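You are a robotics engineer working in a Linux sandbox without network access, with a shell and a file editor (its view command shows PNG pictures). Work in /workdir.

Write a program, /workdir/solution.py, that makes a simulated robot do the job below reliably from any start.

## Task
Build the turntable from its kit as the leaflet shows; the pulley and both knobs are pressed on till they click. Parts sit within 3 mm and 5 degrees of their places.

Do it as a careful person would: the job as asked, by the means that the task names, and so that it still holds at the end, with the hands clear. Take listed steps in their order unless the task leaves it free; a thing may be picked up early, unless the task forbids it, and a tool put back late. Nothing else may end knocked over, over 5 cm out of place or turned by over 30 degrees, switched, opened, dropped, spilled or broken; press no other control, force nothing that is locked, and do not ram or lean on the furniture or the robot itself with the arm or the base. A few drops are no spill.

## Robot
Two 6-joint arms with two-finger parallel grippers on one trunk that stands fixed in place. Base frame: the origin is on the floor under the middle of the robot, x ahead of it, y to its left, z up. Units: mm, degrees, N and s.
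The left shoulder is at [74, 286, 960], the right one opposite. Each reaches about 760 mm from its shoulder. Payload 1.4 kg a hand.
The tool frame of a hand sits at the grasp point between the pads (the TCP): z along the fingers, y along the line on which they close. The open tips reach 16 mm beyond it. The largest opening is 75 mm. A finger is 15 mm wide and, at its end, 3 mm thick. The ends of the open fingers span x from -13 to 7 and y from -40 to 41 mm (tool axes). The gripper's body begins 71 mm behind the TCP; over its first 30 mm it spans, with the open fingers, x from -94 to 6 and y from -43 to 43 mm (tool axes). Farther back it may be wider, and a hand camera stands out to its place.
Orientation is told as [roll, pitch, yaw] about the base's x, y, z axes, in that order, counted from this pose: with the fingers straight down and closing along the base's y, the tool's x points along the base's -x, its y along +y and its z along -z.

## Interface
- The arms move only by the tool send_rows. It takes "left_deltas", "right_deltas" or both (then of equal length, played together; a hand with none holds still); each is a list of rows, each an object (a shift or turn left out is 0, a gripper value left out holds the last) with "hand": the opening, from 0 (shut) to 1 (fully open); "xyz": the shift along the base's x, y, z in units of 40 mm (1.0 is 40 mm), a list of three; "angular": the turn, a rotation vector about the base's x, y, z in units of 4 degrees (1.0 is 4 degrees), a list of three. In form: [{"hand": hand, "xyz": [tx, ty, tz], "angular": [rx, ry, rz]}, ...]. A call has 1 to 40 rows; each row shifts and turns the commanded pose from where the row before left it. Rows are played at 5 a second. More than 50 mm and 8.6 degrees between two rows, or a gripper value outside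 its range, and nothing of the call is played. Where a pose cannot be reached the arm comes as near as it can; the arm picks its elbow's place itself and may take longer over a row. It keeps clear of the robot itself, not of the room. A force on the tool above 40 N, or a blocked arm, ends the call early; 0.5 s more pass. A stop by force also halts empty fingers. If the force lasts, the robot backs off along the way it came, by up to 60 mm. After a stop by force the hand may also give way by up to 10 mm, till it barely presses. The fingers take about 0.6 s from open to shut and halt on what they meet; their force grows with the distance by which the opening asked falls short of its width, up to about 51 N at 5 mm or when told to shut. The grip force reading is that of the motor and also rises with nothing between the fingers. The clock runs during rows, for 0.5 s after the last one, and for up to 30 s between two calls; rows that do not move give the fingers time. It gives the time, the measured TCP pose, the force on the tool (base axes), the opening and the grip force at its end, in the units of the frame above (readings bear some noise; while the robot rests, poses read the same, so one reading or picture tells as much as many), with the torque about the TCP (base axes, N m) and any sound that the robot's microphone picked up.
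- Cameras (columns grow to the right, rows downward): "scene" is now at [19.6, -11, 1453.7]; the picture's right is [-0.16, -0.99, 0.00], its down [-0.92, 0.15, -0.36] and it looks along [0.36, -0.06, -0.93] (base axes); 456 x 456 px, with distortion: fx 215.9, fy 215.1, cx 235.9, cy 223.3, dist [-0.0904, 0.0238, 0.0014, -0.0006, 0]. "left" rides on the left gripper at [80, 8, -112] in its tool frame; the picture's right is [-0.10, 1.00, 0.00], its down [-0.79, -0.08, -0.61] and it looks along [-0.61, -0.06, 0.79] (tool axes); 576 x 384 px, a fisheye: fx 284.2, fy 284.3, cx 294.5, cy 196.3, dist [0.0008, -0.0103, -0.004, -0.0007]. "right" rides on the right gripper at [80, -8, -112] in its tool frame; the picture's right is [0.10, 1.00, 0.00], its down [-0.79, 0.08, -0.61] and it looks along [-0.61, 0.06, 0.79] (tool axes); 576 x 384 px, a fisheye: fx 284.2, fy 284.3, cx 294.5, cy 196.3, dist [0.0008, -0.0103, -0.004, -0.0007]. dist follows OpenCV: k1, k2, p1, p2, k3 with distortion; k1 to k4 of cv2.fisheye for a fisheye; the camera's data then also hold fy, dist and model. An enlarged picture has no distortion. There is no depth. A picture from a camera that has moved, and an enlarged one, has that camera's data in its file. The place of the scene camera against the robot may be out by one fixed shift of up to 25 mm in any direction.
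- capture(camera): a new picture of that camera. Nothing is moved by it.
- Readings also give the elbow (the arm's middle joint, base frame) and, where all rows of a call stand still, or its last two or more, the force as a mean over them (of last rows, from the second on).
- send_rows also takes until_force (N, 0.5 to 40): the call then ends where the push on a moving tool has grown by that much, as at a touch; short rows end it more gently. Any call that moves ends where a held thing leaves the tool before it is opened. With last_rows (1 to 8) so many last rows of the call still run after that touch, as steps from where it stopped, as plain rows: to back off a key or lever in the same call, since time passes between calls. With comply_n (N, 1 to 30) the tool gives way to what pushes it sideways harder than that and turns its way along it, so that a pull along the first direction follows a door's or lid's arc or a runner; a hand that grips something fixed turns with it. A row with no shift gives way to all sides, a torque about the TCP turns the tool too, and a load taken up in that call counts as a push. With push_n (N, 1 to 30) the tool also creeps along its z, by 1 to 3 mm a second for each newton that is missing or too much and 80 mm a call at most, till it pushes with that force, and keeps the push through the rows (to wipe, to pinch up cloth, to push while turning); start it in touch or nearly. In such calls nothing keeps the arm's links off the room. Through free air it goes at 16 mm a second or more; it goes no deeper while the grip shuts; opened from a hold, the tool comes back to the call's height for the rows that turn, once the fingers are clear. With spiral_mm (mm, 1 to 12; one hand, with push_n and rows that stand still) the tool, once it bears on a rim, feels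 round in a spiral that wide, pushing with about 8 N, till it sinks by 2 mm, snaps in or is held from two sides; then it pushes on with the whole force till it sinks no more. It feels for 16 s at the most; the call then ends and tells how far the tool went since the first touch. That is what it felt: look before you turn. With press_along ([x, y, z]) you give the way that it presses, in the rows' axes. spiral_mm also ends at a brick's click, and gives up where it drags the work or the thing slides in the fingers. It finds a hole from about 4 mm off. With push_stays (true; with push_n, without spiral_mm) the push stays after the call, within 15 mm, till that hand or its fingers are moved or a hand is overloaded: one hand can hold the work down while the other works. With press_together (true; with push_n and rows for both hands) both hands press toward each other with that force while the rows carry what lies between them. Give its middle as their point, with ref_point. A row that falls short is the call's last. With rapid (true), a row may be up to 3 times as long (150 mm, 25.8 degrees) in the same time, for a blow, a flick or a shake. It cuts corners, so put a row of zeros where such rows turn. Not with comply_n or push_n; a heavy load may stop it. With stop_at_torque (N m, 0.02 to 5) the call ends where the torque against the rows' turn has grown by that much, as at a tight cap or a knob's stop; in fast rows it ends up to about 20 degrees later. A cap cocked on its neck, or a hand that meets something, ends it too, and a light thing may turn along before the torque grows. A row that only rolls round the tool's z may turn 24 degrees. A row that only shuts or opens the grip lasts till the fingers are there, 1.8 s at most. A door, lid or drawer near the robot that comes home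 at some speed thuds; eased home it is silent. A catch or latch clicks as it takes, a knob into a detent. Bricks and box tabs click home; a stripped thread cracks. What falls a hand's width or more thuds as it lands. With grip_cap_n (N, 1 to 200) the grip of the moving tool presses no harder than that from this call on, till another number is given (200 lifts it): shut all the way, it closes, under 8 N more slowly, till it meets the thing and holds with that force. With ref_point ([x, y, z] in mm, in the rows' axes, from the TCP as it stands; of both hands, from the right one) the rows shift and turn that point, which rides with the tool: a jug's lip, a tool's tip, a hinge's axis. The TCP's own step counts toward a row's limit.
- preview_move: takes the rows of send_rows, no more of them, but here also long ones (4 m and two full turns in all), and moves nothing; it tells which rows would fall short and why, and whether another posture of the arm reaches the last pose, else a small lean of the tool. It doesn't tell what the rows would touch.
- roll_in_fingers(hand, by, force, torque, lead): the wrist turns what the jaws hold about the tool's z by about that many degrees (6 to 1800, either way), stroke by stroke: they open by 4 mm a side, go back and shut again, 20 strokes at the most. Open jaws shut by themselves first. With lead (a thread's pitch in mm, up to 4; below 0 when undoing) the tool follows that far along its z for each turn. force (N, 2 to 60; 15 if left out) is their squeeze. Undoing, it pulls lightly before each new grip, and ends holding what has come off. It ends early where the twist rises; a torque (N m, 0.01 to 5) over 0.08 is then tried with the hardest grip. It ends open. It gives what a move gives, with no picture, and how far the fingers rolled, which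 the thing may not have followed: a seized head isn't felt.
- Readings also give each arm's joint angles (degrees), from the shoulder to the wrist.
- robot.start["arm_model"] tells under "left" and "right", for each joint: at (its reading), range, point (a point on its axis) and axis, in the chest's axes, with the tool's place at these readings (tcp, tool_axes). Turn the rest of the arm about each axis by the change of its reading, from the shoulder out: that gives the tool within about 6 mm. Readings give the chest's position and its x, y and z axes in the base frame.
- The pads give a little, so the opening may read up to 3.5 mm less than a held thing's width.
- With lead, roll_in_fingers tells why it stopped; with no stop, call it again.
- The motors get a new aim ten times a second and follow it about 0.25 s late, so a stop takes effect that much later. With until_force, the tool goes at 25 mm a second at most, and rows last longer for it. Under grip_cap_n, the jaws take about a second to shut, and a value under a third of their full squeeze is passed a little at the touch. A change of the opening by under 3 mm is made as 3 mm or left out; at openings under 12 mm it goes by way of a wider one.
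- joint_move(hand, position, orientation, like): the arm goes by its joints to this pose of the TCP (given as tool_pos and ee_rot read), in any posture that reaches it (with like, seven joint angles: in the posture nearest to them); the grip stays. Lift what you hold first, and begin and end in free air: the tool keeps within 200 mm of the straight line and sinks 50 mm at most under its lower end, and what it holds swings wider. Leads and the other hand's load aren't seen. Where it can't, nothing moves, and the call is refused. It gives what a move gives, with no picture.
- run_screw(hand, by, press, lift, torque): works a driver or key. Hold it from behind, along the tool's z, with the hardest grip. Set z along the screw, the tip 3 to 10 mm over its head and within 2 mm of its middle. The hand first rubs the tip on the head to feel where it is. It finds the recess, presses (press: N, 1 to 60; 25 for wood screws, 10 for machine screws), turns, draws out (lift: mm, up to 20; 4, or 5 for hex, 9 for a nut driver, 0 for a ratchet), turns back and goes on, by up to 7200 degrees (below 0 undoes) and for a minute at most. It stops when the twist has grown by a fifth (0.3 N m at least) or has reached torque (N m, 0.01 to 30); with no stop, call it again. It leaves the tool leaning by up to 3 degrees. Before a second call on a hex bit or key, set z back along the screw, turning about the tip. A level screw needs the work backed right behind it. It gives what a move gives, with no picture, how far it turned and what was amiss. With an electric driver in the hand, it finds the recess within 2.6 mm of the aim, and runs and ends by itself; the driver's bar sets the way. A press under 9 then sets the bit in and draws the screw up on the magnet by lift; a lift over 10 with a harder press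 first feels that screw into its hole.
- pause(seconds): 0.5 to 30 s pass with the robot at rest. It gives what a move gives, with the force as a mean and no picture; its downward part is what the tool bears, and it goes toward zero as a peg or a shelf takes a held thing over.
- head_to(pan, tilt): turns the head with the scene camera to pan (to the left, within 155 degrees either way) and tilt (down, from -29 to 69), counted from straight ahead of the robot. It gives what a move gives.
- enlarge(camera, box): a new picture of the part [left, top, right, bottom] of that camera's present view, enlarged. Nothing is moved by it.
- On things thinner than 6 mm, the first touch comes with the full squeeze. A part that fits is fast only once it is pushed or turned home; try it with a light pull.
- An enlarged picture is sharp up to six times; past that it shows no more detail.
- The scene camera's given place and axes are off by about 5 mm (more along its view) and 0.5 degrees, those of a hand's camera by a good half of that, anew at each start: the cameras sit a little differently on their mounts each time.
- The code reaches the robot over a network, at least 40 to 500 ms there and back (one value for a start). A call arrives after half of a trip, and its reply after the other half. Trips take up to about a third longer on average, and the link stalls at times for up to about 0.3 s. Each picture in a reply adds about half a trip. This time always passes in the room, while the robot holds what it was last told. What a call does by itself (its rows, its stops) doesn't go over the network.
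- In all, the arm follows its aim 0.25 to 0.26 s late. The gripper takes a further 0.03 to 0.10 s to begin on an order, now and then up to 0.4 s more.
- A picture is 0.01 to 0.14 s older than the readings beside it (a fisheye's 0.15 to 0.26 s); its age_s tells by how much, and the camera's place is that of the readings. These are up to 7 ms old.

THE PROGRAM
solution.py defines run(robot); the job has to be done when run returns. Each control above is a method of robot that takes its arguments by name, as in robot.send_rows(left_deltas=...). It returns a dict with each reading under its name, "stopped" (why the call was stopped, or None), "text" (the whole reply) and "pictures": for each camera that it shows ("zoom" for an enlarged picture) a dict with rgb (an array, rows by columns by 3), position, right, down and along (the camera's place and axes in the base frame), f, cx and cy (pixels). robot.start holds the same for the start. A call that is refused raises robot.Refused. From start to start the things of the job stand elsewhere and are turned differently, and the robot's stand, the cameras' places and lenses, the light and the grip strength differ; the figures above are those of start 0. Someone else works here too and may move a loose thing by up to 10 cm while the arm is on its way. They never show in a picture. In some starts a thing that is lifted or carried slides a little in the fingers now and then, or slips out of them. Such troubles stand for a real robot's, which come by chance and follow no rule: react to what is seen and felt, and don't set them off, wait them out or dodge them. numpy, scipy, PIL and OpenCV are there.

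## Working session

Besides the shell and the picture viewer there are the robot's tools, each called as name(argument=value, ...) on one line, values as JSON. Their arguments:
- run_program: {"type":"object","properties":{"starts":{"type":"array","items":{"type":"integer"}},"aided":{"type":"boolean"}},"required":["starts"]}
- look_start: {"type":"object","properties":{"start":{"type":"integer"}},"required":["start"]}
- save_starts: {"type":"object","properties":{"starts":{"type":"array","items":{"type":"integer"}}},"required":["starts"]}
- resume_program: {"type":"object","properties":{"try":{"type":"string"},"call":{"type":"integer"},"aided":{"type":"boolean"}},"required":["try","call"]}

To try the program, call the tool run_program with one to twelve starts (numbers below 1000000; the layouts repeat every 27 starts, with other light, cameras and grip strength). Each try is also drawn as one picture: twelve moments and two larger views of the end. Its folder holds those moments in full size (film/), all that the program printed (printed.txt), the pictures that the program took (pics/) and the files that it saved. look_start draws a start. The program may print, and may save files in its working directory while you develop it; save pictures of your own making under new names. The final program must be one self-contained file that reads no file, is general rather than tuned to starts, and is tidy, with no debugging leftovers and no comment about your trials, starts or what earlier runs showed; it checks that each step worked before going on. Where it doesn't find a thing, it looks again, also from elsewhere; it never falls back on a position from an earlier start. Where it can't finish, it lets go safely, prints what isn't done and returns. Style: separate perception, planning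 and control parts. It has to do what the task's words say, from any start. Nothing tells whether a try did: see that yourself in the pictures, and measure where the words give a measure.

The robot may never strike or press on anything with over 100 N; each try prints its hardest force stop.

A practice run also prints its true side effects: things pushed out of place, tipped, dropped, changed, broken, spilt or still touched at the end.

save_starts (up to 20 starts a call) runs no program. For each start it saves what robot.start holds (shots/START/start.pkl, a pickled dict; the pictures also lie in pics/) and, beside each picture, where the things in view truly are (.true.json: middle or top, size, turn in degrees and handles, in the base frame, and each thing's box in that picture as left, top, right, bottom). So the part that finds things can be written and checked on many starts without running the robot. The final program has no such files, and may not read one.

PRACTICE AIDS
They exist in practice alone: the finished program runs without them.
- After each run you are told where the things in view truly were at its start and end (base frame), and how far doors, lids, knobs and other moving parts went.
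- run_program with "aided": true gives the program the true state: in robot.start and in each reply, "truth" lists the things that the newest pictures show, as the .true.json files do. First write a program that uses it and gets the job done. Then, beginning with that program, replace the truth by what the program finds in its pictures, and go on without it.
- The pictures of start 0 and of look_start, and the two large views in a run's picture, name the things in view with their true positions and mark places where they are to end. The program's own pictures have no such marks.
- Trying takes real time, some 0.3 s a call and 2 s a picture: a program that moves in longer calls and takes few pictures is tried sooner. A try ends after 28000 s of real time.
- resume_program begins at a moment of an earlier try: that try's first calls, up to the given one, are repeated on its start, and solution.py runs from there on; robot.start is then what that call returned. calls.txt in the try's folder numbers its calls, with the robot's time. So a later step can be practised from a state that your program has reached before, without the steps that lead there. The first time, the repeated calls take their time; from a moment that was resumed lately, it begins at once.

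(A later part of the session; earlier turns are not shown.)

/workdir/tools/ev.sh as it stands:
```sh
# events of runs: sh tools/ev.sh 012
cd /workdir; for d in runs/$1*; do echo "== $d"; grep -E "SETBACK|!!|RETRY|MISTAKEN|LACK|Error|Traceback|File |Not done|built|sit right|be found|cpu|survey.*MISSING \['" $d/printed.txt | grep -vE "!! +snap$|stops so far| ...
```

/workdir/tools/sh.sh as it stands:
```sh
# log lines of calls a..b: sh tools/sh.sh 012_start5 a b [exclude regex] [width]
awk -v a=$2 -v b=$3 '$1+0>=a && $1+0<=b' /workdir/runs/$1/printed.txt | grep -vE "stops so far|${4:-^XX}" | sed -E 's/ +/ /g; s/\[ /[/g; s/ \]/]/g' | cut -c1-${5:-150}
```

```bash
cd /workdir && cat src/h_eyes.py; cat exp/dev.py; cat tools/dev.sh
```

```text
# ============================================================================
# Perception: the robot's cameras, and what is known of the bench
# ============================================================================

MADE_OUT = 0.4      # the least share of a part's edges that a close-up has to bear out
LOCATED = 0.27      # the same for the edges by which a hand finds its place
PITCH_BLACK = 3.4   # a tone
GRAZING = 0.4       # a ray that falls by less than this share tells little by where it meets a level top


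class Bench:
    """What is known of the things on the table."""

    def __init__(self):
        self.plinth = self.leaflet = self.trunk = None
        self.loose, self.refuted, self.lost = [], [], []
        self.fitted = {}

    def things(self, but=None):
        return [t for t in (*FIXTURES, self.leaflet, self.plinth, *self.fitted.values(), *self.loose) if t is not but]

    def obstacles(self, but=None):
        return [TABLE, BEYOND, self.trunk] + self.things(but)[1:]

    def host(self, seat):
        return self.plinth if seat.host == "plinth" else self.fitted[seat.host]

    def place_of(self, seat, host=None):
        point = apply((host or self.host(seat)).pose, (*seat.at, 0))
        return pose(self.plinth.pose[:3, :3], (*point[:2], seat.home))

    def missing(self):
        """The kinds of the parts that are still to be fitted and whose places aren't known."""
        kinds = [seat.kind for seat in BUILD_ORDER if seat.label not in self.fitted]
        for part in self.loose:
            kinds.remove(part.name)
        return kinds

    def refute(self, part):
        """Give up a guess, unless a close look has borne it out before."""
        if not part.confirmed:
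            self.loose.remove(part)
            self.refuted.append(part)

    def move_plinth(self, plinth):
        for part in self.fitted.values():
            part.pose = plinth.pose @ inverse(self.plinth.pose) @ part.pose
        self.plinth = plinth


class SceneCamera:
    """Takes stock of the whole table."""

    TILE = 0.36     # the side of an enlarged picture, as a share of the focal length

    def __init__(self, robot, bench):
        self.robot, self.bench = robot, bench
        self.base = None        # the robot's base frame in the world

    def picture(self, pan):
        """A sharp view of the table with its pose in the world, or None where the board isn't found."""
        self.robot.head_to(pan=pan, tilt=69)
        wide = View(self.robot.capture(camera="scene")["pictures"]["scene"])
        find_board(wide)
        view = stitch([View(self.robot.enlarge(camera="scene", box=box)["pictures"]["zoom"]) for box in self._boxes(wide)])
        view.pose = wide.pose
        for _ in range(4):
            if locate_camera([view], FIXTURES, spread(4, 0.5, 10), np.zeros(3), step=10, tries=6000).score > 0.55:
                break
        fit = locate_camera([view], FIXTURES, spread(2, 0.3), np.zeros(3), step=6)
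        return view if fit.score > 0.3 else None

    def _boxes(self, wide):
        corners = [(x, y, z) for x in TABLE_AREA[:, 0] for y in 1.04 * TABLE_AREA[:, 1] for z in (TABLE_Z, 40)]
        local = apply(inverse(wide.pose), corners)
        flat = local[:, :2] / local[:, 2:]
        low, high, half = flat.min(0), flat.max(0), self.TILE / 2
        counts = np.ceil((high - low) / (0.96 * self.TILE)).astype(int)
        for y, x in product(*(np.linspace(low[k] + half, high[k] - half, counts[k]) for k in (1, 0))):
            sides = wide.pixels_of(np.array([(x - half, y, 1), (x, y - half, 1), (x + half, y, 1), (x, y + half, 1)]))
            yield np.clip(sides[range(4), [0, 1, 0, 1]], 0, (wide.width, wide.height) * 2).tolist()

    def survey(self, pan=0):
        """Find the plinth and the loose parts anew; returns whether the plinth was found."""
        bench, view = self.bench, self.picture(pan)
        search = view and Search(view)
        plinth = search and search.plinth(bench.plinth, bench.fitted.values())
        if not plinth:
            return False
        seen = view.pose @ inverse(view.told)
        upright = turn(Z, yaw_of(seen))
        self.base = pose(upright, -upright @ (*inverse(seen)[:2, 3], BOARD_HEIGHT))
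        self.eye = view.eye
        self.view = view  # DEV
        bench.move_plinth(plinth)
        bench.leaflet = find_leaflet(view)
        before, bench.loose = bench.loose, []
        in_holder = Thing(SHAPES["rest"], pose(turn(Z, 90), (*REST_HOLDER, 0)), "rest")
        bench.loose = search.parts(bench.missing(), bench.things(), before + [in_holder], bench.refuted)
        bench.lost = [part for part in before if all(norm(part.middle - found.middle) > 15 for found in bench.loose)]
        return True


class HandCamera:
    """Finds where a hand truly is, and measures parts from close by."""

    def __init__(self, robot, arm, bench):
        self.robot, self.arm, self.bench = robot, arm, bench
        self.mount = inverse(arm.read) @ View(robot.start["pictures"][arm.side]).told
        self.wide = None

    def calibrate(self, doubt):
        """Find how the camera sits on the hand, by the open fingers."""
        self._capture()
        views = [self.wide, self.close_up(apply(self.arm.hand, (0, 0, -5)), 55)]
        for view in views:
            view.pose, view.covered = self.mount, None
        fingers = Thing(finger_edges(self.arm.gap), np.eye(4), "fingers")
        if locate_camera(views, [fingers], spread(doubt, 0.2), np.array([5, 0, 14]), step=1.5, tries=4000).score > 0.5:
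            self.mount = self.wide.pose

    def locate(self, tries=1500):
        """Correct the arm's model by the board and the plinth; returns how well they fit the picture."""
        arm, bench = self.arm, self.bench
        landmarks = [*FIXTURES, bench.plinth, *(part for part in bench.fitted.values() if part.name != "tone arm")]
        self._capture()
        others = [thing for thing in bench.things() if thing not in landmarks]
        doubt, pivot = arm.model.doubt(arm.posture), arm.hand[:3, 3]
        fit = Fit([self.wide], landmarks, 1.3 * doubt, others, pivot, tries=tries, step=4)
        bold = Fit([self.wide], landmarks, 3.5 * doubt, others, pivot, tries=12000, step=4)
        if bold.score > fit.score + 0.03:
            fit = bold
        self.before = arm.hand  # DEV
        if fit.score >= LOCATED:
            variance = 2 * fit.error + np.diag([0.1, 0.1, 0.1, 0.02, 0.02, 0.02]) ** 2
            arm.model.learn(arm.posture, inverse(fit.motion) @ arm.hand, variance)
        self._place(self.wide)
        return fit.score

    def close_up(self, point, radius):
        """An enlarged view of what lies within the radius of a point."""
        wide = self.wide
        half = np.clip(wide.focal[0] * np.arctan(radius / norm(point - wide.eye)), 48, 150)
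        middle = np.clip(wide.project(point), half, (wide.width - half, wide.height - half))
        box = np.concatenate([middle - half, middle + half]).tolist()
        return self._place(View(self.robot.enlarge(camera=self.arm.side, box=box)["pictures"]["zoom"]))

    def search(self, spot, radius):
        """Look for the missing parts round a spot."""
        bench, area = self.bench, spot[:2] + np.array([[-radius], [radius]])
        search = Search(self.close_up(spot, radius + 15), area)
        bench.loose += search.parts(bench.missing(), bench.things(), (), bench.refuted)

    def inspect(self, part):
        """Make sure of a loose part whose pose is roughly known, and correct it; returns whether it is there."""
        views, others = self._views_of(part, 22), self.bench.things(part)
        guesses = [righted(part)] if part.pose[2, 2] > 0.99 else [righted(part), part]
        depth = np.concatenate([6 * unit(part.middle - part.seen_from), np.zeros(3)])
        fits = [refit(views, guess, np.column_stack([pose_doubt(guess, 2, 100 / part.shape.radius), depth]), others,
                      tries=3000) for guess in guesses]
        score, found = best_of(fits)
        if len(views) == 1 and (score < 0.6 or found.pose[2, 2] < 0.99):
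            guess = Search(views[0]).weigh_all_ways(found if score > 0.3 else part, others)[1]
            fits += [refit(views, guess, pose_doubt(guess, shift, 40 / part.shape.radius), others, tries=3000)
                     for shift in (1, 3)]
        score, found = best_of((score - 0.1 * leans_on_nothing(found), found) for score, found in fits)
        if score < 0.35:
            return False
        part.pose = found.pose
        part.confirmed = self.track(part, views) and not mistaken(views[-1], part, others)
        return part.confirmed

    def track(self, part, views=None):
        """Follow up a loose part whose pose is nearly known; returns whether it is there."""
        views, others = views or self._views_of(part, 12), self.bench.things(part)
        score, found = refit(views, part, pose_doubt(part, 1, 30 / part.shape.radius), others)
        ray = unit(found.middle - self.wide.eye)
        at_rest = settled(found, ray)
        if at_rest:
            doubt = pose_doubt(at_rest, 0.6, 0.5)
            if ray[2] < -GRAZING:
                doubt[2] = 0
            if at_rest.pose[2, 2] > 0.999:
                doubt[3:5] = 0
            rest_score, at_rest = refit(views, at_rest, doubt, others)
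            if rest_score > score - 0.08 - 0.03 * max(0, at_rest.bottom - found.bottom - 2):
                score, found = rest_score, at_rest
        if score > MADE_OUT:
            part.pose = found.pose
        return score > MADE_OUT

    def measure_held(self):
        """Find how the held part sits in the fingers; returns whether it was made out."""
        arm, part = self.arm, self.arm.part
        views = self._views_of(part, 8)
        score, found = self._fit_held(views, np.zeros(3), 1)
        swivels = [angle * arm.hand[:3, 1] for angle in (0, 15, -15, 30, -30)]
        if part.name == "tone arm":
            swivels[1:1] = [angle * part.pose[:3, 2] for angle in (16, -16)]
        for swivel in swivels:
            slid = self._fit_held(views, swivel, 5)
            if slid[0] > score + 0.04:
                score, found = slid
            if score > 0.55:
                break
        self.score = score  # DEV
        if score > MADE_OUT:
            part.pose, arm.held = found.pose, inverse(arm.hand) @ found.pose
        return score > MADE_OUT

    def _fit_held(self, views, swivel, looseness):
        """Depth is hard to see, so a slide along the line of sight counts only as far as one across it shows."""
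        arm, part = self.arm, self.arm.part
        pivot, closing, others = apply(arm.hand, PINCH), arm.hand[:3, 1], self.bench.things(part)
        doubt = np.kron(np.eye(2), arm.hand[:3, :3]) * (0.6, 0.4, 0.6, 0.6, 1.2, 0.6)

        def slide_of(thing):
            return apply(thing.pose @ inverse(arm.gripped), PINCH) - pivot

        guess = part.moved(twist(np.concatenate([-(slide_of(part) @ closing) * closing, swivel]), pivot))
        spin = np.concatenate([np.zeros(3), 1.4 * (looseness - 1) * (part.name == "tone arm") * part.pose[:3, 2]])
        loose = np.column_stack([doubt * ((looseness, 1) * 3), spin])
        score, found = refit(views, guess, loose, others, pivot=pivot, tries=800 * looseness)
        slide, ray = slide_of(found), unit(pivot - self.wide.eye)
        limit = 0.5 + 1.6 * norm(np.cross(slide, ray))
        excess = (slide @ ray - np.clip(slide @ ray, -limit, limit)) * ray
        if excess.any():
            fit = refit(views, found.moved(pose(None, -excess)), across(doubt, ray), others, pivot=pivot, tries=500)
            if fit[0] > score - 0.15:
                return fit
        return score, found

    def find_seat(self, seat):
        """The pose that a part has in its seat, by the pin or hole as it now stands; None if that isn't there."""
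        host = self.bench.host(seat)
        point = self.bench.place_of(seat)[:3, 3] + (seat.entry - seat.home - 4) * Z
        score, found = refit([self.close_up(point, 28)], host, spread(0.7, 0, 0.4), self.bench.things(host), pivot=point)
        if score > MADE_OUT:
            return self.bench.place_of(seat, found)
        plinth = self.bench.plinth
        support = Outline(self.wide, [plinth], self.bench.things(plinth), 4).support()
        return self.bench.place_of(seat) if support.sum() >= 0.25 * len(support) else None

    def measure_fitted(self, part):
        """How well a part that has been let go in its seat is made out, and the part as it is seen."""
        doubt = spread(1.2, 30 / part.shape.radius, 2.5, 0.7 * (part.name in SYMMETRY))
        return refit(self._views_of(part, 8), part, doubt, self.bench.things(part), tries=4000)

    def _views_of(self, part, margin):
        if part.shape.radius > 60:
            return [self.wide, self.close_up(apply(part.pose, 8 * Z), 35 + margin)]
        return [self.close_up(part.middle, part.shape.radius + margin)]

    def _capture(self):
        self.wide = self._place(View(self.robot.capture(camera=self.arm.side)["pictures"][self.arm.side]))

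    def _place(self, view):
        arm, gap = self.arm, self.arm.gap
        if arm.part:
            arm.part.pose = arm.hand @ arm.held
        view.pose = arm.hand @ self.mount
        view.covered = lambda seen, points: fingers_hide(gap, self.mount[:3, 3],
                                                         apply(self.mount @ inverse(seen.pose), points))
        return view


def refit(views, thing, doubt, others, **options):
    """How well a thing fits the views at its best pose nearby, and the thing there.

    Edges that would run through pitch-black parts of a picture count less against it.
    """
    others = [other for other in others if other.shape is not BOARD or thing.bottom < -4]
    fit = Fit(views, [thing], doubt, others, slack=1.5, **options)
    if not fit.score:
        return 0.0, thing
    lit = np.concatenate([sample(o.view.tone, o.pixels).max(1) > PITCH_BLACK for o in fit.outlines if len(o.pixels)])
    return fit.support.sum() / max(np.maximum(fit.support, 0.35 + 0.65 * lit).sum(), 30), thing.moved(fit.motion)


def mistaken(view, part, others):
    """Whether a part of another kind suits the view clearly better, by its edges and colours."""
    search, merits = Search(view), {}
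    for kind in LOOK_ALIKE if part.name in LOOK_ALIKE else ():
        guess = Thing(SHAPES[kind], part.pose, kind)
        merits[kind] = search.weigh(guess.moved(pose(None, part.middle - guess.middle)), others, ())[0]
    mistaken.scores = merits  # DEV
    return any(merit > max(merits[part.name] + 0.1, 0.45) for merit in merits.values())


def settled(thing, ray):
    """The thing at rest on the table, the board or the plinth if it nearly is so, else None.

    It is moved there along the ray by which it is seen, unless that only grazes the top.
    """
    if angle_between(thing.pose[:3, 2], Z) < 8:
        thing = righted(thing)
    points = apply(thing.pose, thing.shape.skin)
    foot = points[points[:, 2] < thing.bottom + 0.5].mean(0)
    levels = (0, DECK_Z) if (np.abs(foot[:2]) < BOARD_HALF).all() else (TABLE_Z, DECK_Z)
    rise = min((level - thing.bottom for level in levels), key=abs)
    if not -6 < rise < 12:
        return None
    return thing.moved(pose(None, rise * ray / ray[2])) if ray[2] < -GRAZING else thing


# ---- development wrapper ----
import pickle, time, traceback, sys
np.set_printoptions(precision=1, suppress=True, linewidth=200)
class Log:
    def __init__(self, robot):
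        self.r=robot; self.start=robot.start; self.Refused=robot.Refused; self.log=[('start',{},self.strip(robot.start))]; self.last=robot.start
    def strip(self, r):
        r=dict(r); r['pictures']={c:{k:v for k,v in p.items() if k!='rgb'} for c,p in r.get('pictures',{}).items()}; return r
    def __getattr__(self, n):
        def f(**k):
            r=getattr(self.r,n)(**k); self.log.append((n,k,self.strip(r)))
            for c,p in r.get('pictures',{}).items(): p['id']=(len(self.log)-1,c)
            if 'left_tool_pos' in r: self.last=r
            extra={a:b for a,b in r.items() if a not in self.start and 'mean' not in a and 'allow a turn' not in a and a not in('truth','stops so far') and 'stopped in' not in a}
            if r['stopped'] or 'heard' in r or (extra and n=='send_rows'): say('!!',(r['stopped'] or '')[:75],*extra.values())
            return r
        return f
LOG=None; FITS=[]; STACK=[]; MARK=[0]
def say(*a): print('%4d %4.0f'%(len(LOG.log)-1,LOG.last['clock']),*a,flush=True)
def wrap_method(cls,name,after=None):
    inner=getattr(cls,name)
    def f(self,*a,**k):
        STACK.append(name); n=len(FITS); t=time.process_time()
        try: r=inner(self,*a,**k)
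        finally: STACK.pop()
        if after: after(self,r,FITS[n:],time.process_time()-t,*a)
        return r
    setattr(cls,name,f)
_vi=View.__init__
def _view(self,p): _vi(self,p); self.id=p.get('id')
View.__init__=_view
_fi=Fit.__init__
def _fit(self,views,things,doubt,others=(),pivot=None,**k):
    _fi(self,views,things,doubt,others,pivot,**k)
    if 'survey' not in STACK and 'search' not in STACK and 'mistaken' not in STACK and CAM:
        c=CAM[0]
        FITS.append(dict(n=len(FITS),what=STACK[-1] if STACK else '',stack=list(STACK),views=[(v.id,v.pose) for v in views],things=[(t.name,t.pose) for t in things],others=[(t.name,t.pose) for t in others],doubt=doubt,pivot=pivot,k=k,motion=self.motion,score=self.score,count=self.count,error=self.error,gap=c.arm.gap,mount=c.mount,side=c.arm.side,hand=c.arm.hand))
Fit.__init__=_fit
CAM=[]
wrap_method(HandCamera,'_place',lambda s,*a: CAM.__setitem__(slice(None),[s]))
def sc(F): return '#%d '%F[0]['n']+','.join('%.2f'%f['score'] for f in F)+'/%d'%F[-1]['count'] if F else ''
def tl(p): return '%s t%.1f'%(p[:3,3],angle_between(p[:3,2],Z))
def hd(h): return '%s ax%s'%(h[:3,3],np.degrees([np.arctan2(h[0,2],-h[2,2]),np.arcsin(h[1,2])]))
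wrap_method(SceneCamera,'survey',lambda s,r,F,t,*a: say('survey',r,'%.0fs'%t,tl(s.bench.plinth.pose),'%.1f'%yaw_of(s.bench.plinth.pose),'; '.join('%s %s t%.0f %.2f'%(p.name,p.middle.round().astype(int),angle_between(p.pose[:3,2],Z),getattr(p,'merit',0)) for p in s.bench.loose),'MISSING',s.bench.missing()) if r else say('survey failed'))
wrap_method(HandCamera,'calibrate',lambda s,r,F,t,*a: say('  mount',sc(F),s.mount[:3,3]))
wrap_method(HandCamera,'locate',lambda s,r,F,t,*a: say('    loc',sc(F),s.arm.hand[:3,3],'d',(s.arm.hand-s.before)[:3,3],'%.1f'%angle_of(s.arm.hand@inverse(s.before)),'F',s.arm.force,'gap',s.arm.gap))
wrap_method(HandCamera,'inspect',lambda s,r,F,t,p,*a: say('  inspect',r,sc(F),p.name,tl(p.pose)))
wrap_method(HandCamera,'track',lambda s,r,F,t,p,*a: say('    track',r,sc(F),tl(p.pose),'free',tl(F[0]['motion']@F[0]['things'][0][1])))
wrap_method(HandCamera,'measure_held',lambda s,r,F,t,*a: say('    held',sc(F),hd(s.arm.held),'at',tl(s.arm.part.pose)))
wrap_method(HandCamera,'find_seat',lambda s,r,F,t,seat: r is not None and say('  seat',sc(F),r[:3,3],(r-s.bench.place_of(seat))[:2,3]))
wrap_method(HandCamera,'measure_fitted')
wrap_method(Router,'first_leg',lambda s,r,F,t,w,*a: say('  leg',s.kind,r.side,hd(inverse(r.grip)),'lean %.0f'%angle_between((r.part@r.grip)[:3,2],-Z),'cost %.1f'%r.cost,'b',s.breadth,'%.1fs'%t))
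wrap_method(Router,'next_place',lambda s,r,F,t,side,held,*a: say('  next',r[0] is not None and tl(r[0])+' lean %.0f'%angle_between((r[0]@inverse(held))[:3,2],-Z),r[1],'%.1fs'%t))
def _lack(s,r,F,t,*a):
    if s.lack>1:
        c=s.info[2]; o=min(s.obstacles,key=lambda o:o.distance(c[None])[0]); say('  travel','lack' if o is BEYOND or s.lack<6 else 'LACK','%.1f'%s.lack,o.name,*s.info)
wrap_method(Pathfinder,'across',_lack); wrap_method(Hand,'travel')
wrap_method(Hand,'_line_up',lambda s,r,F,t,w: say('  lined',(s.arm.part.pose-w)[:3,3],np.degrees(turn_vector((s.arm.part.pose@inverse(w))[:3,:3])),len([f for f in F if f['what']=='locate'])))
wrap_method(Hand,'_lower',lambda s,r,F,t,w,h,*a: say('  lower to %.1f at'%(h-w[2,3]),(s.arm.part.pose-w)[:3,3],np.degrees(turn_vector((s.arm.part.pose@inverse(w))[:3,:3])),'F',s.arm.force,'CLICK' if s.robot.clicked else ''))
wrap_method(Hand,'_press',lambda s,r,F,t,w,f,*a: say('  press',f,'F',s.arm.force,'over',(s.arm.read-s.arm.aim)[:3,3],'at',(s.arm.part.pose-w)[:3,3],'CLICK' if s.robot.clicked else ''))
wrap_method(Hand,'check_fit',lambda s,r,F,t,p,w,*a: say('  check',p.name,r,sc([f for f in F if f['what']!='locate']),(p.pose-w)[:3,3],'%.1f'%angle_of(p.pose@inverse(w))))
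wrap_method(HandCamera,'search',lambda s,r,F,t,spot,*a: say('  SEARCH',spot,'%.0fs'%t,'; '.join('%s %s t%.0f %.2f'%(p.name,p.middle.round().astype(int),angle_between(p.pose[:3,2],Z),p.merit) for p in s.bench.loose if norm(p.seen_from-s.wide.eye)<1),'MISSING',s.bench.missing()))
_mi=mistaken
def mistaken(v,p,o):
    STACK.append('mistaken'); r=_mi(v,p,o); STACK.pop(); S=mistaken.scores
    if S: say('  kinds','MISTAKEN' if r else '',p.name,'%.2f'%S[p.name],'%s %.2f'%max([i for i in S.items() if i[0]!=p.name],key=lambda i:i[1]))
    return r
wrap_method(Hand,'insert',lambda s,r,F,t,seat,*a: r or say('  RETRY',seat.label))
wrap_method(Arm,'grip',lambda s,r,F,t,*a: say('  grip',s.gap,LOG.last[s.side+'_gripper_force'],hd(s.held)))
for _n in ('pick','set_down','approach'): wrap_method(Hand,_n)
_se=Setback.__init__
def _setback(s,*a): Exception.__init__(s,*a); say('SETBACK',*a)
Setback.__init__=_setback
_run=run
def run(robot):
    global LOG
    LOG=Log(robot); t=time.process_time()
    try: _run(LOG)
    except Exception: traceback.print_exc(file=sys.stdout)
    finally:
        pickle.dump((LOG.log,FITS),open('log.pkl','wb'))
        say('cpu %.0f'%(time.process_time()-t)); print(' '*3000)
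cd /workdir; cat src/[a-z]_*.py exp/dev.py > solution.py; python3 -c "import solution"
```

```bash
cd /workdir && sh tools/dev.sh
```

```text
(no output)
```

run_program(starts=[31,33,35,36])

```text
start 31: the program ran to its end; ended at 1000 s after 727 calls; force stops 0; side effects: none; picture: runs/017_start31/film.png
truly, at the start (base frame, mm): turntable plinth middle [520.0, 10.0, 797.0], turned 80.0 degrees; brass bearing middle [356.0, -356.0, 774.0], turned 1.0 degrees; steel spindle middle [290.0, -378.0, 784.0], turned -150.0 degrees; spoked platter middle [439.0, 341.0, 766.0], turned -143.0 degrees; cork mat middle [671.0, 293.0, 766.0], turned 90.0 degrees; record weight middle [354.0, -417.0, 772.0], turned -10.0 degrees; blue motor middle [429.0, -345.0, 782.0], turned -64.0 degrees; idler wheel middle [650.0, -348.0, 764.0], turned 132.0 degrees; arm pillar middle [643.0, -198.0, 796.0], turned -115.0 degrees; arm rest middle [500.0, -270.0, 793.0], turned -90.0 degrees; tone arm middle [586.0, -303.0, 771.0], turned 0.0 degrees; counterweight ring middle [504.0, -317.0, 766.0], turned 22.0 degrees; brass pulley middle [303.0, -129.0, 767.0], turned -14.0 degrees; cream knob middle [387.0, -260.0, 767.0], turned 11.0 degrees; cream knob middle [286.0, -273.0, 763.0], turned 172.0 degrees; turntable kit board middle [485.0, 0.0, 766.0], turned -90.0 degrees
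truly, at the end (base frame, mm): turntable plinth middle [520.0, 10.0, 797.0], turned 80.0 degrees; steel spindle middle [526.0, -27.0, 823.0], turned 141.0 degrees; spoked platter middle [527.0, -28.0, 822.0], turned 170.0 degrees; cork mat middle [527.0, -28.0, 836.0], turned 64.0 degrees; record weight middle [527.0, -28.0, 857.0], turned -80.0 degrees; blue motor middle [418.0, -83.0, 804.0], turned -84.0 degrees; idler wheel middle [442.0, -85.0, 822.0], turned 141.0 degrees; arm pillar middle [478.0, 127.0, 818.0], turned -75.0 degrees; arm rest middle [559.0, 113.0, 815.0], turned 80.0 degrees; tone arm middle [542.0, 122.0, 845.0], turned 80.0 degrees; counterweight ring middle [449.0, 132.0, 846.0], turned -76.0 degrees; brass pulley middle [418.0, -83.0, 823.0], turned 56.0 degrees; cream knob middle [588.0, -132.0, 809.0], turned -89.0 degrees; cream knob middle [623.0, 65.0, 809.0], turned -77.0 degrees

start 33: the program ran to its end; ended at 996 s after 648 calls; force stops 0; side effects: none; picture: runs/017_start33/film.png
truly, at the start (base frame, mm): turntable plinth middle [465.0, 0.0, 797.0], turned -90.0 degrees; brass bearing middle [444.0, -399.0, 774.0], turned 147.0 degrees; steel spindle middle [638.0, -291.0, 793.0], turned 0.0 degrees; spoked platter middle [395.0, 300.0, 766.0], turned -90.0 degrees; cork mat middle [619.0, 358.0, 766.0], turned -158.0 degrees; record weight middle [375.0, -447.0, 770.0], turned 3.0 degrees; blue motor middle [307.0, -71.0, 782.0], turned 27.0 degrees; idler wheel middle [302.0, -428.0, 764.0], turned -6.0 degrees; arm pillar middle [650.0, 28.0, 796.0], turned -117.0 degrees; arm rest middle [500.0, -270.0, 793.0], turned -90.0 degrees; tone arm middle [586.0, -303.0, 771.0], turned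 0.0 degrees; counterweight ring middle [551.0, -447.0, 763.0], turned 35.0 degrees; brass pulley middle [451.0, -297.0, 767.0], turned 179.0 degrees; cream knob middle [300.0, -143.0, 767.0], turned 157.0 degrees; cream knob middle [337.0, -300.0, 767.0], turned 84.0 degrees; turntable kit board middle [485.0, 0.0, 766.0], turned -90.0 degrees
truly, at the end (base frame, mm): turntable plinth middle [465.0, 0.0, 797.0], turned -90.0 degrees; steel spindle middle [453.0, 35.0, 823.0], turned 40.0 degrees; spoked platter middle [452.0, 34.0, 822.0], turned 180.0 degrees; cork mat middle [453.0, 35.0, 836.0], turned 172.0 degrees; record weight middle [453.0, 35.0, 857.0], turned 78.0 degrees; idler wheel middle [525.0, 107.0, 822.0], turned -16.0 degrees; arm pillar middle [527.0, -108.0, 818.0], turned -117.0 degrees; arm rest middle [446.0, -107.0, 815.0], turned -90.0 degrees; tone arm middle [464.0, -114.0, 845.0], turned -89.0 degrees; counterweight ring middle [558.0, -107.0, 846.0], turned 99.0 degrees; brass pulley middle [550.0, 110.0, 823.0], turned -140.0 degrees; cream knob middle [373.0, 128.0, 809.0], turned 117.0 degrees; cream knob middle [373.0, -72.0, 809.0], turned -136.0 degrees

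start 35: the program ran to its end; ended at 952 s after 629 calls; force stops 0; side effects: none; picture: runs/017_start35/film.png
truly, at the start (base frame, mm): turntable plinth middle [539.0, -116.0, 797.0], turned 174.0 degrees; brass bearing middle [436.0, -302.0, 774.0], turned -90.0 degrees; steel spindle middle [499.0, -424.0, 793.0], turned 108.0 degrees; spoked platter middle [449.0, 244.0, 766.0], turned -89.0 degrees; cork mat middle [675.0, 195.0, 766.0], turned 76.0 degrees; record weight middle [419.0, -499.0, 772.0], turned 19.0 degrees; blue motor middle [348.0, -412.0, 782.0], turned 82.0 degrees; idler wheel middle [576.0, -532.0, 764.0], turned 85.0 degrees; arm pillar middle [686.0, -278.0, 796.0], turned -71.0 degrees; arm rest middle [550.0, -370.0, 793.0], turned -90.0 degrees; tone arm middle [636.0, -403.0, 771.0], turned 0.0 degrees; counterweight ring middle [462.0, -378.0, 766.0], turned 88.0 degrees; brass pulley middle [346.0, -227.0, 767.0], turned 80.0 degrees; cream knob middle [572.0, -416.0, 767.0], turned -145.0 degrees; cream knob middle [712.0, -443.0, 767.0], turned 52.0 degrees; turntable kit board middle [535.0, -100.0, 766.0], turned -90.0 degrees
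truly, at the end (base frame, mm): turntable plinth middle [539.0, -116.0, 797.0], turned 174.0 degrees; steel spindle middle [575.0, -107.0, 823.0], turned 82.0 degrees; spoked platter middle [576.0, -107.0, 822.0], turned -95.0 degrees; cork mat middle [575.0, -108.0, 836.0], turned 41.0 degrees; record weight middle [575.0, -108.0, 857.0], turned 63.0 degrees; blue motor middle [640.0, -211.0, 804.0], turned 107.0 degrees; idler wheel middle [640.0, -186.0, 822.0], turned 120.0 degrees; arm pillar middle [426.0, -167.0, 818.0], turned -56.0 degrees; arm rest middle [434.0, -86.0, 815.0], turned -6.0 degrees; tone arm middle [427.0, -103.0, 845.0], turned 174.0 degrees; counterweight ring middle [423.0, -197.0, 846.0], turned -163.0 degrees; brass pulley middle [640.0, -211.0, 823.0], turned 56.0 degrees; cream knob middle [676.0, -37.0, 809.0], turned 168.0 degrees; cream knob middle [477.0, -17.0, 809.0], turned 88.0 degrees

start 36: the program ran to its end; ended at 1198 s after 695 calls; force stops 0; side effects: none; picture: runs/017_start36/film.png
truly, at the start (base frame, mm): turntable plinth middle [415.0, 100.0, 797.0], turned -90.0 degrees; brass bearing middle [506.0, -137.0, 774.0], turned -156.0 degrees; steel spindle middle [351.0, -279.0, 793.0], turned 88.0 degrees; spoked platter middle [337.0, 373.0, 766.0], turned 10.0 degrees; cork mat middle [564.0, 453.0, 766.0], turned -41.0 degrees; record weight middle [264.0, -257.0, 772.0], turned -125.0 degrees; blue motor middle [318.0, -121.0, 782.0], turned -25.0 degrees; idler wheel middle [265.0, 11.0, 764.0], turned -3.0 degrees; arm pillar middle [599.0, 158.0, 796.0], turned -47.0 degrees; arm rest middle [450.0, -170.0, 793.0], turned -90.0 degrees; tone arm middle [579.0, -38.0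, 771.0], turned -6.0 degrees; counterweight ring middle [265.0, -114.0, 766.0], turned -173.0 degrees; brass pulley middle [525.0, -359.0, 758.0], turned -165.0 degrees; cream knob middle [517.0, -263.0, 767.0], turned -68.0 degrees; cream knob middle [417.0, -323.0, 767.0], turned 112.0 degrees; turntable kit board middle [435.0, 100.0, 766.0], turned -90.0 degrees
truly, at the end (base frame, mm): turntable plinth middle [415.0, 100.0, 797.0], turned -90.0 degrees; spoked platter middle [402.0, 134.0, 822.0], turned 0.0 degrees; cork mat middle [403.0, 135.0, 836.0], turned 18.0 degrees; record weight middle [403.0, 134.0, 857.0], turned -85.0 degrees; blue motor middle [499.0, 210.0, 804.0], turned -45.0 degrees; idler wheel middle [475.0, 207.0, 822.0], turned 127.0 degrees; arm pillar middle [477.0, -8.0, 818.0], turned -68.0 degrees; arm rest middle [395.0, -7.0, 815.0], turned -90.0 degrees; tone arm middle [414.0, -13.0, 845.0], turned -90.0 degrees; counterweight ring middle [508.0, -8.0, 846.0], turned -42.0 degrees; brass pulley middle [499.0, 210.0, 823.0], turned -33.0 degrees; cream knob middle [323.0, 28.0, 809.0], turned 13.0 degrees; cream knob middle [323.0, 228.0, 809.0], turned -179.0 degrees
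```

```bash
cd /workdir && sh tools/ev.sh 017 150 25
```

```text
== runs/017_start31
The turntable is built.
727x1000 cpu 259
== runs/017_start33
The turntable is built.
648x996 cpu 240
== runs/017_start35
The turntable is built.
629x952 cpu 188
== runs/017_start36
315x602 !! row 6 (row 6: the arm would meet the robot's body; short by 6.0 mm and 0.0 degrees)
2x 474 837 RETRY rest
The turntable is built.
695x1198 cpu 279
```

```bash
cd /workdir && cat src/d_kit.py | cut -c1-170; sh tools/sh.sh 017_start36 305 322 "" 170 | head -30
```

```text
# ============================================================================
# The kit. The world frame lies in the middle of the kit board's top, with x
# away from the robot. A part's frame lies at its foot, with z along its axis.
# ============================================================================

BOARD_HALF = np.array([190.0, 440.0])
TABLE_Z = -9.0
DECK_SIZE = (300, 230)
DECK_Z = 40.0       # the top of the plinth
SOCKET_Z = 22.0     # the floor of its holes

CENTRE_HOLE, MOTOR_HOLE, PILLAR_HOLE, REST_HOLE = (-35, -12), (-110, 85), (108, 62), (108, -20)
TONE_SHAFT, VOLUME_SHAFT, IDLER_POST = (-128, -92), (72, -92), (-107, 60)
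PILLAR_HOLDER, REST_HOLDER, SPINDLE_HOLDER = (15, -200), (15, -270), (-130, -270)
TAIL_PIN = (0, 31)


def pin(width, low, high, chamfer, tip, at=(0, 0)):
    return [rod(width, low, high - chamfer, "steel", at=at, rims=BOTTOM),
            rod(width, high - chamfer, high, "steel", top=tip, at=at, rims=TOP)]


def peg(width, high, material):
    return [rod(width - 3, 0, 1.5, material, top=width, rims=BOTTOM), rod(width, 1.5, high, material)]


def sleeve(width, high, socket, material):
    return rod(width, 0, high, material, holes=[bore(socket, 0, high - 1, rims=BOTTOM)])


def make_board():
    x, y = BOARD_HALF - 6
    corners = [(-x, -y, 0), (x, -y, 0), (x, y, 0), (-x, y, 0)]
    grid = [((-x, k, 0), (x, k, 0)) for k in range(-400, 401, 50)]
    grid += [((k, -y, 0), (k, y, 0)) for k in range(-150, 151, 50)]
    return Shape([block(2 * BOARD_HALF, TABLE_Z, -1, "pine", rims=TOP)],
                 [(corners[k - 1], corners[k]) for k in range(4)], grid)


def make_plinth():
    holes = [bore(width, SOCKET_Z, DECK_Z, at, TOP)
             for width, at in ((23, CENTRE_HOLE), (33, MOTOR_HOLE), (17, PILLAR_HOLE))]
    holes.append(block((17, 11.2), SOCKET_Z, DECK_Z, None, REST_HOLE, rims=TOP))
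    solids = [block(DECK_SIZE, 10, DECK_Z, "wood", holes=holes, rims=TOP)]
    for at in (TONE_SHAFT, VOLUME_SHAFT):
        solids += [rod(14, DECK_Z, 41.7, "steel", at=at), *pin(5.9, 41.7, 52, 2.1, 3.6, at)]
    return Shape(solids + [rod(11.9, DECK_Z, 58, "brass", at=IDLER_POST), *pin(6, 58, 76.2, 3, 3, IDLER_POST)])


BOARD = make_board()
PLINTH = make_plinth()
HOLDERS = Shape([
    block((36, 36), 0, 18, "pine", PILLAR_HOLDER, [bore(17.8, 0, 18, PILLAR_HOLDER, TOP)]),
    block((30, 36), 0, 18, "pine", REST_HOLDER, [block((11.8, 17.8), 0, 18, None, REST_HOLDER, rims=TOP)]),
    block((36, 36), 0, 24, "pine", SPINDLE_HOLDER, [bore(9.6, 0, 24, SPINDLE_HOLDER, TOP)])])

SHAPES = {
    "bearing": Shape([*peg(22, 18, "brass"), rod(32, 18, 30, "brass", holes=[bore(8.5, 18, 30, rims=TOP)])]),
    "motor": Shape([*peg(32, 30, "blue"), rod(28.7, 30, 33.6, "steel"), *pin(5, 33.6, 46, 1.5, 3.2)]),
    "spindle": Shape([rod(7.9, 0, 21.2, "steel"), rod(27.9, 21.2, 25, "steel"), *pin(6.9, 25, 68, 3.4, 3.5)]),
    "pulley": Shape([sleeve(16, 13.8, 5.7, "brass"), rod(15.4, 13.8, 17, "brass", rims=TOP)]),
    "knob": Shape([sleeve(24, 11.8, 6.7, "cream"), rod(24, 11.8, 16, "cream", rims=NEITHER, fillet=1.5)]),
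    "idler": Shape([rod(32, 0, 11, "green", holes=[bore(6.8, 0, 11)])]),
    "platter": Shape([rod(170, 0, 14, "steel", holes=[bore(151.4, 0, 14)]),
                      rod(30, 0, 14, "steel", holes=[bore(7.8, 0, 14)]),
                      *[block((66, 12), 0, 13.4, "steel", (44, 0), frame=pose(turn(Z, 90 * k))) for k in range(4)]]),
    "mat": Shape([rod(164, 0, 3, "cork", holes=[bore(8, 0, 3, rims=BOTTOM)]),
                  rod(38, 3, 15, "red", holes=[bore(8, 3, 15, rims=TOP)])]),
    "rest": Shape([block((16, 10), 0, 18, "black"), block((22, 14), 18, 56, "black"),
                   *[block((5, 14), 56, 68, "black", (x, 0), rims=TOP) for x in (-8.5, 8.5)]]),
    "pillar": Shape([*peg(16, 18, "steel"), rod(28, 18, 52, "steel"), *pin(8, 52, 74, 3, 4.1)]),
    "tone arm": Shape([rod(24, 0, 18, "black", holes=[bore(8.7, 0, 18)]),
                       rod(9, -130, -11.5, "steel", frame=pose(turn(X, -90), (0, 0, 8.8))),
                       block((16, 30), 0, 6.5, "black", (0, 26)), *pin(6, 6.5, 24.3, 3, 3, TAIL_PIN),
                       block((17.5, 38), 10.5, 14.5, "black", (0, -149)),
                       block((13.5, 22), 0, 10.5, "red", (0, -153)),
                       block((15.5, 5), 12.5, 14.5, "black", (16.5, -154))]),
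    "weight": Shape([rod(48, 0, 8, "black", holes=[bore(8, 0, 8, rims=BOTTOM)]),
                     rod(29.8, 8, 26.2, "black", rims=BOTTOM, fillet=2.4)]),
    "ring": Shape([rod(26, 0, 14, "grey", holes=[bore(6.8, 0, 14)])]),
}

SYMMETRY = {"platter": 90, "rest": 180, "tone arm": 360}        # the other parts are round
TWO_SIDED = ("idler", "ring", "platter")
LOOK_ALIKE = ("bearing", "motor", "pulley", "knob", "idler", "weight", "ring")
LYING_TILT = {"bearing": 73, "spindle": 104, "weight": 117}     # the other parts lie level

# A seat: where on its host a part goes, the heights of the part's foot when it is home and when it first
# touches, whether it clicks, and a neighbour that it only just gets past.
Seat = namedtuple("Seat", "label kind host at home entry clicks passes", defaults=[False, None])
BUILD_ORDER = [
    Seat("bearing", "bearing", "plinth", CENTRE_HOLE, 22, 40),
    Seat("motor", "motor", "plinth", MOTOR_HOLE, 22, 40),
    Seat("spindle", "spindle", "bearing", (0, 0), 30.8, 52),
    Seat("pulley", "pulley", "motor", (0, 0), 55.8, 68, True),
    Seat("tone knob", "knob", "plinth", TONE_SHAFT, 41.7, 52, True),
    Seat("volume knob", "knob", "plinth", VOLUME_SHAFT, 41.7, 52, True),
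    Seat("idler", "idler", "plinth", IDLER_POST, 58, 76),
    Seat("platter", "platter", "spindle", (0, 0), 56, 99, passes="idler"),
    Seat("mat", "mat", "spindle", (0, 0), 70, 99),
    Seat("rest", "rest", "plinth", REST_HOLE, 22, 40),
    Seat("pillar", "pillar", "plinth", PILLAR_HOLE, 22, 40),
    Seat("tone arm", "tone arm", "pillar", (0, 0), 74, 96),
    Seat("weight", "weight", "spindle", (0, 0), 85, 99),
    Seat("ring", "ring", "tone arm", TAIL_PIN, 80.5, 98.3),
]

LEAFLET_LEAN = pose(turn(Y, 25))
LEAFLET = Shape([block((4, 424), 0, 300, "paper", (2, 0), frame=LEAFLET_LEAN)])

# Brightness, red less green, and green less blue, in logarithms against the board's green.
COLOURS = {
    "black": ((-2.4, -0.5), (0.02, 0.18), (-0.32, -0.1)),
    "blue": ((-2.0, 0.2), (-0.6, -0.03), (-0.8, -0.32)),
    "brass": ((-1.6, 0.9), (0.08, 0.8), (0.42, 1.2)),
    "cork": ((-0.5, 0.7), (0.18, 0.42), (0.08, 0.33)),
    "cream": ((0.05, 1.2), (0.03, 0.17), (-0.26, -0.02)),
    "green": ((-1.8, 0.6), (-0.7, -0.22), (0.05, 0.45)),
    "grey": ((-1.8, 1.0), (0.02, 0.14), (-0.32, -0.12)),
    "red": ((-2.0, 0.6), (0.5, 1.8), (-0.35, 0.1)),
    "steel": ((-1.0, 1.2), (0.0, 0.14), (-0.33, -0.12)),
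    "wood": ((-0.6, 0.5), (0.2, 0.45), (-0.14, 0.1)),
    "gleaming brass": ((0.45, 1.4), (0.03, 0.25), (-0.05, 0.6)),
}
MIRRORING = ("steel", "grey", "brass")
 308 574 loc #408 0.72,0.72/590 [-111.1 -71.3 86.1] d [0.3 0. -0.6] 0.2 F [0.6 0.3 -1.2] gap 39.9
 309 574 check knob True #410 0.85/337 [0.1 -0.3 2.2] 0.6
 309 574 leg idler left [-0. -0. 19.5] ax[0. 0.] lean 2 cost 2.8 b 0 0.5s
 313 596 loc #411 0.73,0.73/719 [-166.6 -89.8 57.7] d [4. -0.3 1.3] 0.4 F [-0.7 0.6 -0.5] gap 48.3
 314 596 track True #414 0.95,0.92/277 [-170.3 -89.3 0.] t0.0 free [-170.3 -89.4 0.1] t0.8
 314 596 kinds idler 0.42 knob 0.16
 314 596 inspect True #413 0.95,0.95,0.92/277 idler [-170.3 -89.3 0.] t0.0
 314 596 leg idler left [-0. -0. 19.5] ax[0. 0.] lean 0 cost 2.4 b 0 0.5s
 315 602 !! row 6 (row 6: the arm would meet the robot's body; short by 6.0 mm and 0.0 degrees)
 316 602 loc #416 0.72,0.72/656 [-171.2 -90.2 41.3] d [-0.8 -0.7 0.5] 0.3 F [0.4 0.4 0.2] gap 45.1
 318 604 loc #418 0.72,0.72/648 [-170.3 -89. 39.9] d [0. -0. -0.2] 0.1 F [0. -0.4 0.5] gap 45.1
 319 604 track True #420 0.95,0.91/387 [-170.3 -89.3 0.] t0.0 free [-170.4 -89.3 -0.] t0.6
 321 608 loc #422 0.72,0.72/515 [-169.9 -89.5 20.] d [0.3 -0.2 0.2] 0.1 F [-0.6 0.2 -0.6] gap 45.1
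 322 608 track True #424 0.94,0.90/383 [-170.4 -89.4 0.] t0.0 free [-170.4 -89.4 -0.] t0.6
```

```bash
cd /workdir && sh tools/sh.sh 017_start36 425 545 "loc #|held #" 150 | head -60
```

```text
 425 760 check mat True #543 0.86/520 [0.6 0. -0.5] 0.1
 425 760 leg rest right [3.3 -0. 47.4] ax[-5. 0.] lean 6 cost 1.1 b 0 0.0s
 429 777 track True #547 0.83,0.77/281 [15.6 -269.9 0.] t0.0 free [16.4 -269.9 -1.9] t0.4
 429 777 inspect True #546 0.83,0.83,0.77/281 rest [15.6 -269.9 0.] t0.0
 429 777 leg rest right [3.3 -0. 47.4] ax[-5. 0.] lean 5 cost 1.1 b 0 0.0s
 432 781 track True #551 0.81,0.74/291 [16.2 -270. -1.1] t0.1 free [16.2 -270. -1.1] t0.1
 435 785 track True #555 0.81,0.72/284 [16.2 -270. -1.1] t0.2 free [16.2 -270. -1.1] t0.2
 438 787 track True #559 0.82,0.74/280 [16.2 -270.1 -1.] t0.2 free [16.2 -270.1 -1.] t0.2
 441 790 track True #563 0.81,0.73/279 [16.2 -270.1 -1.1] t0.2 free [16.2 -270.1 -1.1] t0.2
 442 793 grip 21.0 60.0 [2. -0.1 46.6] ax[-4.9 0.1]
 445 796 next [-40. -108.1 22.] t0.0 lean 5 True 0.0s
 451 803 seat #575 0.95/26 [-39.8 -107.6 22.] [0.2 0.5]
 454 807 lined [-0.3 -0.4 2.5] [0. 0.1 -0.2] 2
 457 811 lower to 12.5 at [-0.6 0.6 17.] [0.1 -0.1 -0.6] F [1.5 0.2 7.1] 
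 460 814 lower to 11.5 at [-1.3 1.3 17.] [0.3 -0.1 0.] F [1.7 1.4 10.2] 
 463 818 lower to 11.5 at [-2. 1.9 17.] [0.5 0. -0.1] F [1.2 0.9 11.1] 
 466 822 lower to 11.5 at [-2.6 2.7 17.] [0.9 0.4 0.2] F [-1. -0.6 10.2] 
 469 827 lower to 11.5 at [-3.3 3.3 17.] [1. 0.6 -0.3] F [0.6 1.1 11.3] 
 472 832 lower to 11.5 at [-4. 3.9 17.1] [1.1 0.6 -0.4] F [1. 0.9 10.7] 
 474 837 RETRY rest
 474 837 next [-40. -108.1 22.] t0.0 lean 5 True 0.0s
 478 838 seat #608 0.94/26 [-39.8 -107.7 22.] [0.2 0.5]
 481 842 lined [-0.5 0.2 -0.1] [0.2 0.3 0.1] 2
 484 846 lower to 12.5 at [-0.5 0.2 16.6] [0.2 0.3 0.3] F [-2.1 -0.8 4.5] 
 487 849 lower to 11.1 at [-1.1 0.3 16.7] [0.1 0.2 -0.2] F [1.1 0.5 10.7] 
 490 852 lower to 11.2 at [-1.6 0.4 16.6] [0.1 0.2 -0.1] F [-1.3 -1.3 7.4] 
 493 857 lower to 11.1 at [-2.1 0.5 16.6] [0.1 0.2 -0.1] F [0.9 0.5 10.] 
 496 862 lower to 11.1 at [-2.6 0.8 16.5] [0.2 0.4 0.1] F [1.9 0.5 11.1] 
 499 867 lower to 11.0 at [-3.1 0.9 16.5] [0.2 0.6 -0.] F [-2.3 -1.2 7.3] 
 501 872 RETRY rest
 501 872 next [-40. -108.1 22.] t0.0 lean 5 True 0.0s
 505 874 seat #641 0.94/25 [-39.8 -107.7 22.] [0.2 0.5]
 508 878 lined [-0.2 -0.3 1.5] [-0. -0.2 -0.4] 2
 511 882 lower to 12.5 at [-0.5 -0.3 12.6] [-0.1 -0.1 -0.1] F [-0.5 -0.2 -0.8] 
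 512 886 lower to 6.9 at [-0.4 -0.4 7.1] [-0.2 -0. -0.1] F [0.6 0.5 0.5] 
 513 887 lower to 1.2 at [-0.6 0.1 2.5] [-0.1 -0. -0.1] F [0.3 0.5 0.3] 
 514 889 lower to -4.5 at [-0.4 -0.3 -1.6] [-0.2 -0. -0.1] F [0.2 -0.2 4.4] 
 521 896 check rest True #656 0.75/282 [1. 0.9 -1.5] 0.9
 521 896 leg pillar left [10.6 -0. 38.6] ax[-20. 0.] lean 20 cost 2.1 b 0 0.2s
 526 917 track True #660 0.76,0.75/201 [164.5 58.2 0.] t0.0 free [164.8 58.1 -0.6] t0.1
 526 917 inspect True #659 0.76,0.76,0.75/201 pillar [164.5 58.2 0.] t0.0
 526 917 leg pillar left [10.6 -0. 38.6] ax[-20. 0.] lean 20 cost 1.6 b 0 0.2s
 531 923 track True #666 0.68,0.59/295 [165.5 58.1 -1.4] t0.8 free [165.5 58.1 -1.4] t0.8
 534 927 track True #670 0.70,0.64/296 [164.5 58.3 0.] t0.0 free [165.2 58. -1.1] t0.9
 537 930 track True #674 0.69,0.66/298 [164.4 58.3 0.] t0.0 free [164.8 58.2 -0.5] t0.7
 540 932 track True #678 0.68,0.65/297 [164.4 58.4 0.] t0.0 free [164.8 58.1 -0.6] t0.7
 541 936 grip 26.6 60.0 [12. -0.1 39.1] ax[-20.2 0.1]
 544 938 next [42. -108.1 22.] t0.0 lean 21 True 0.0s
```

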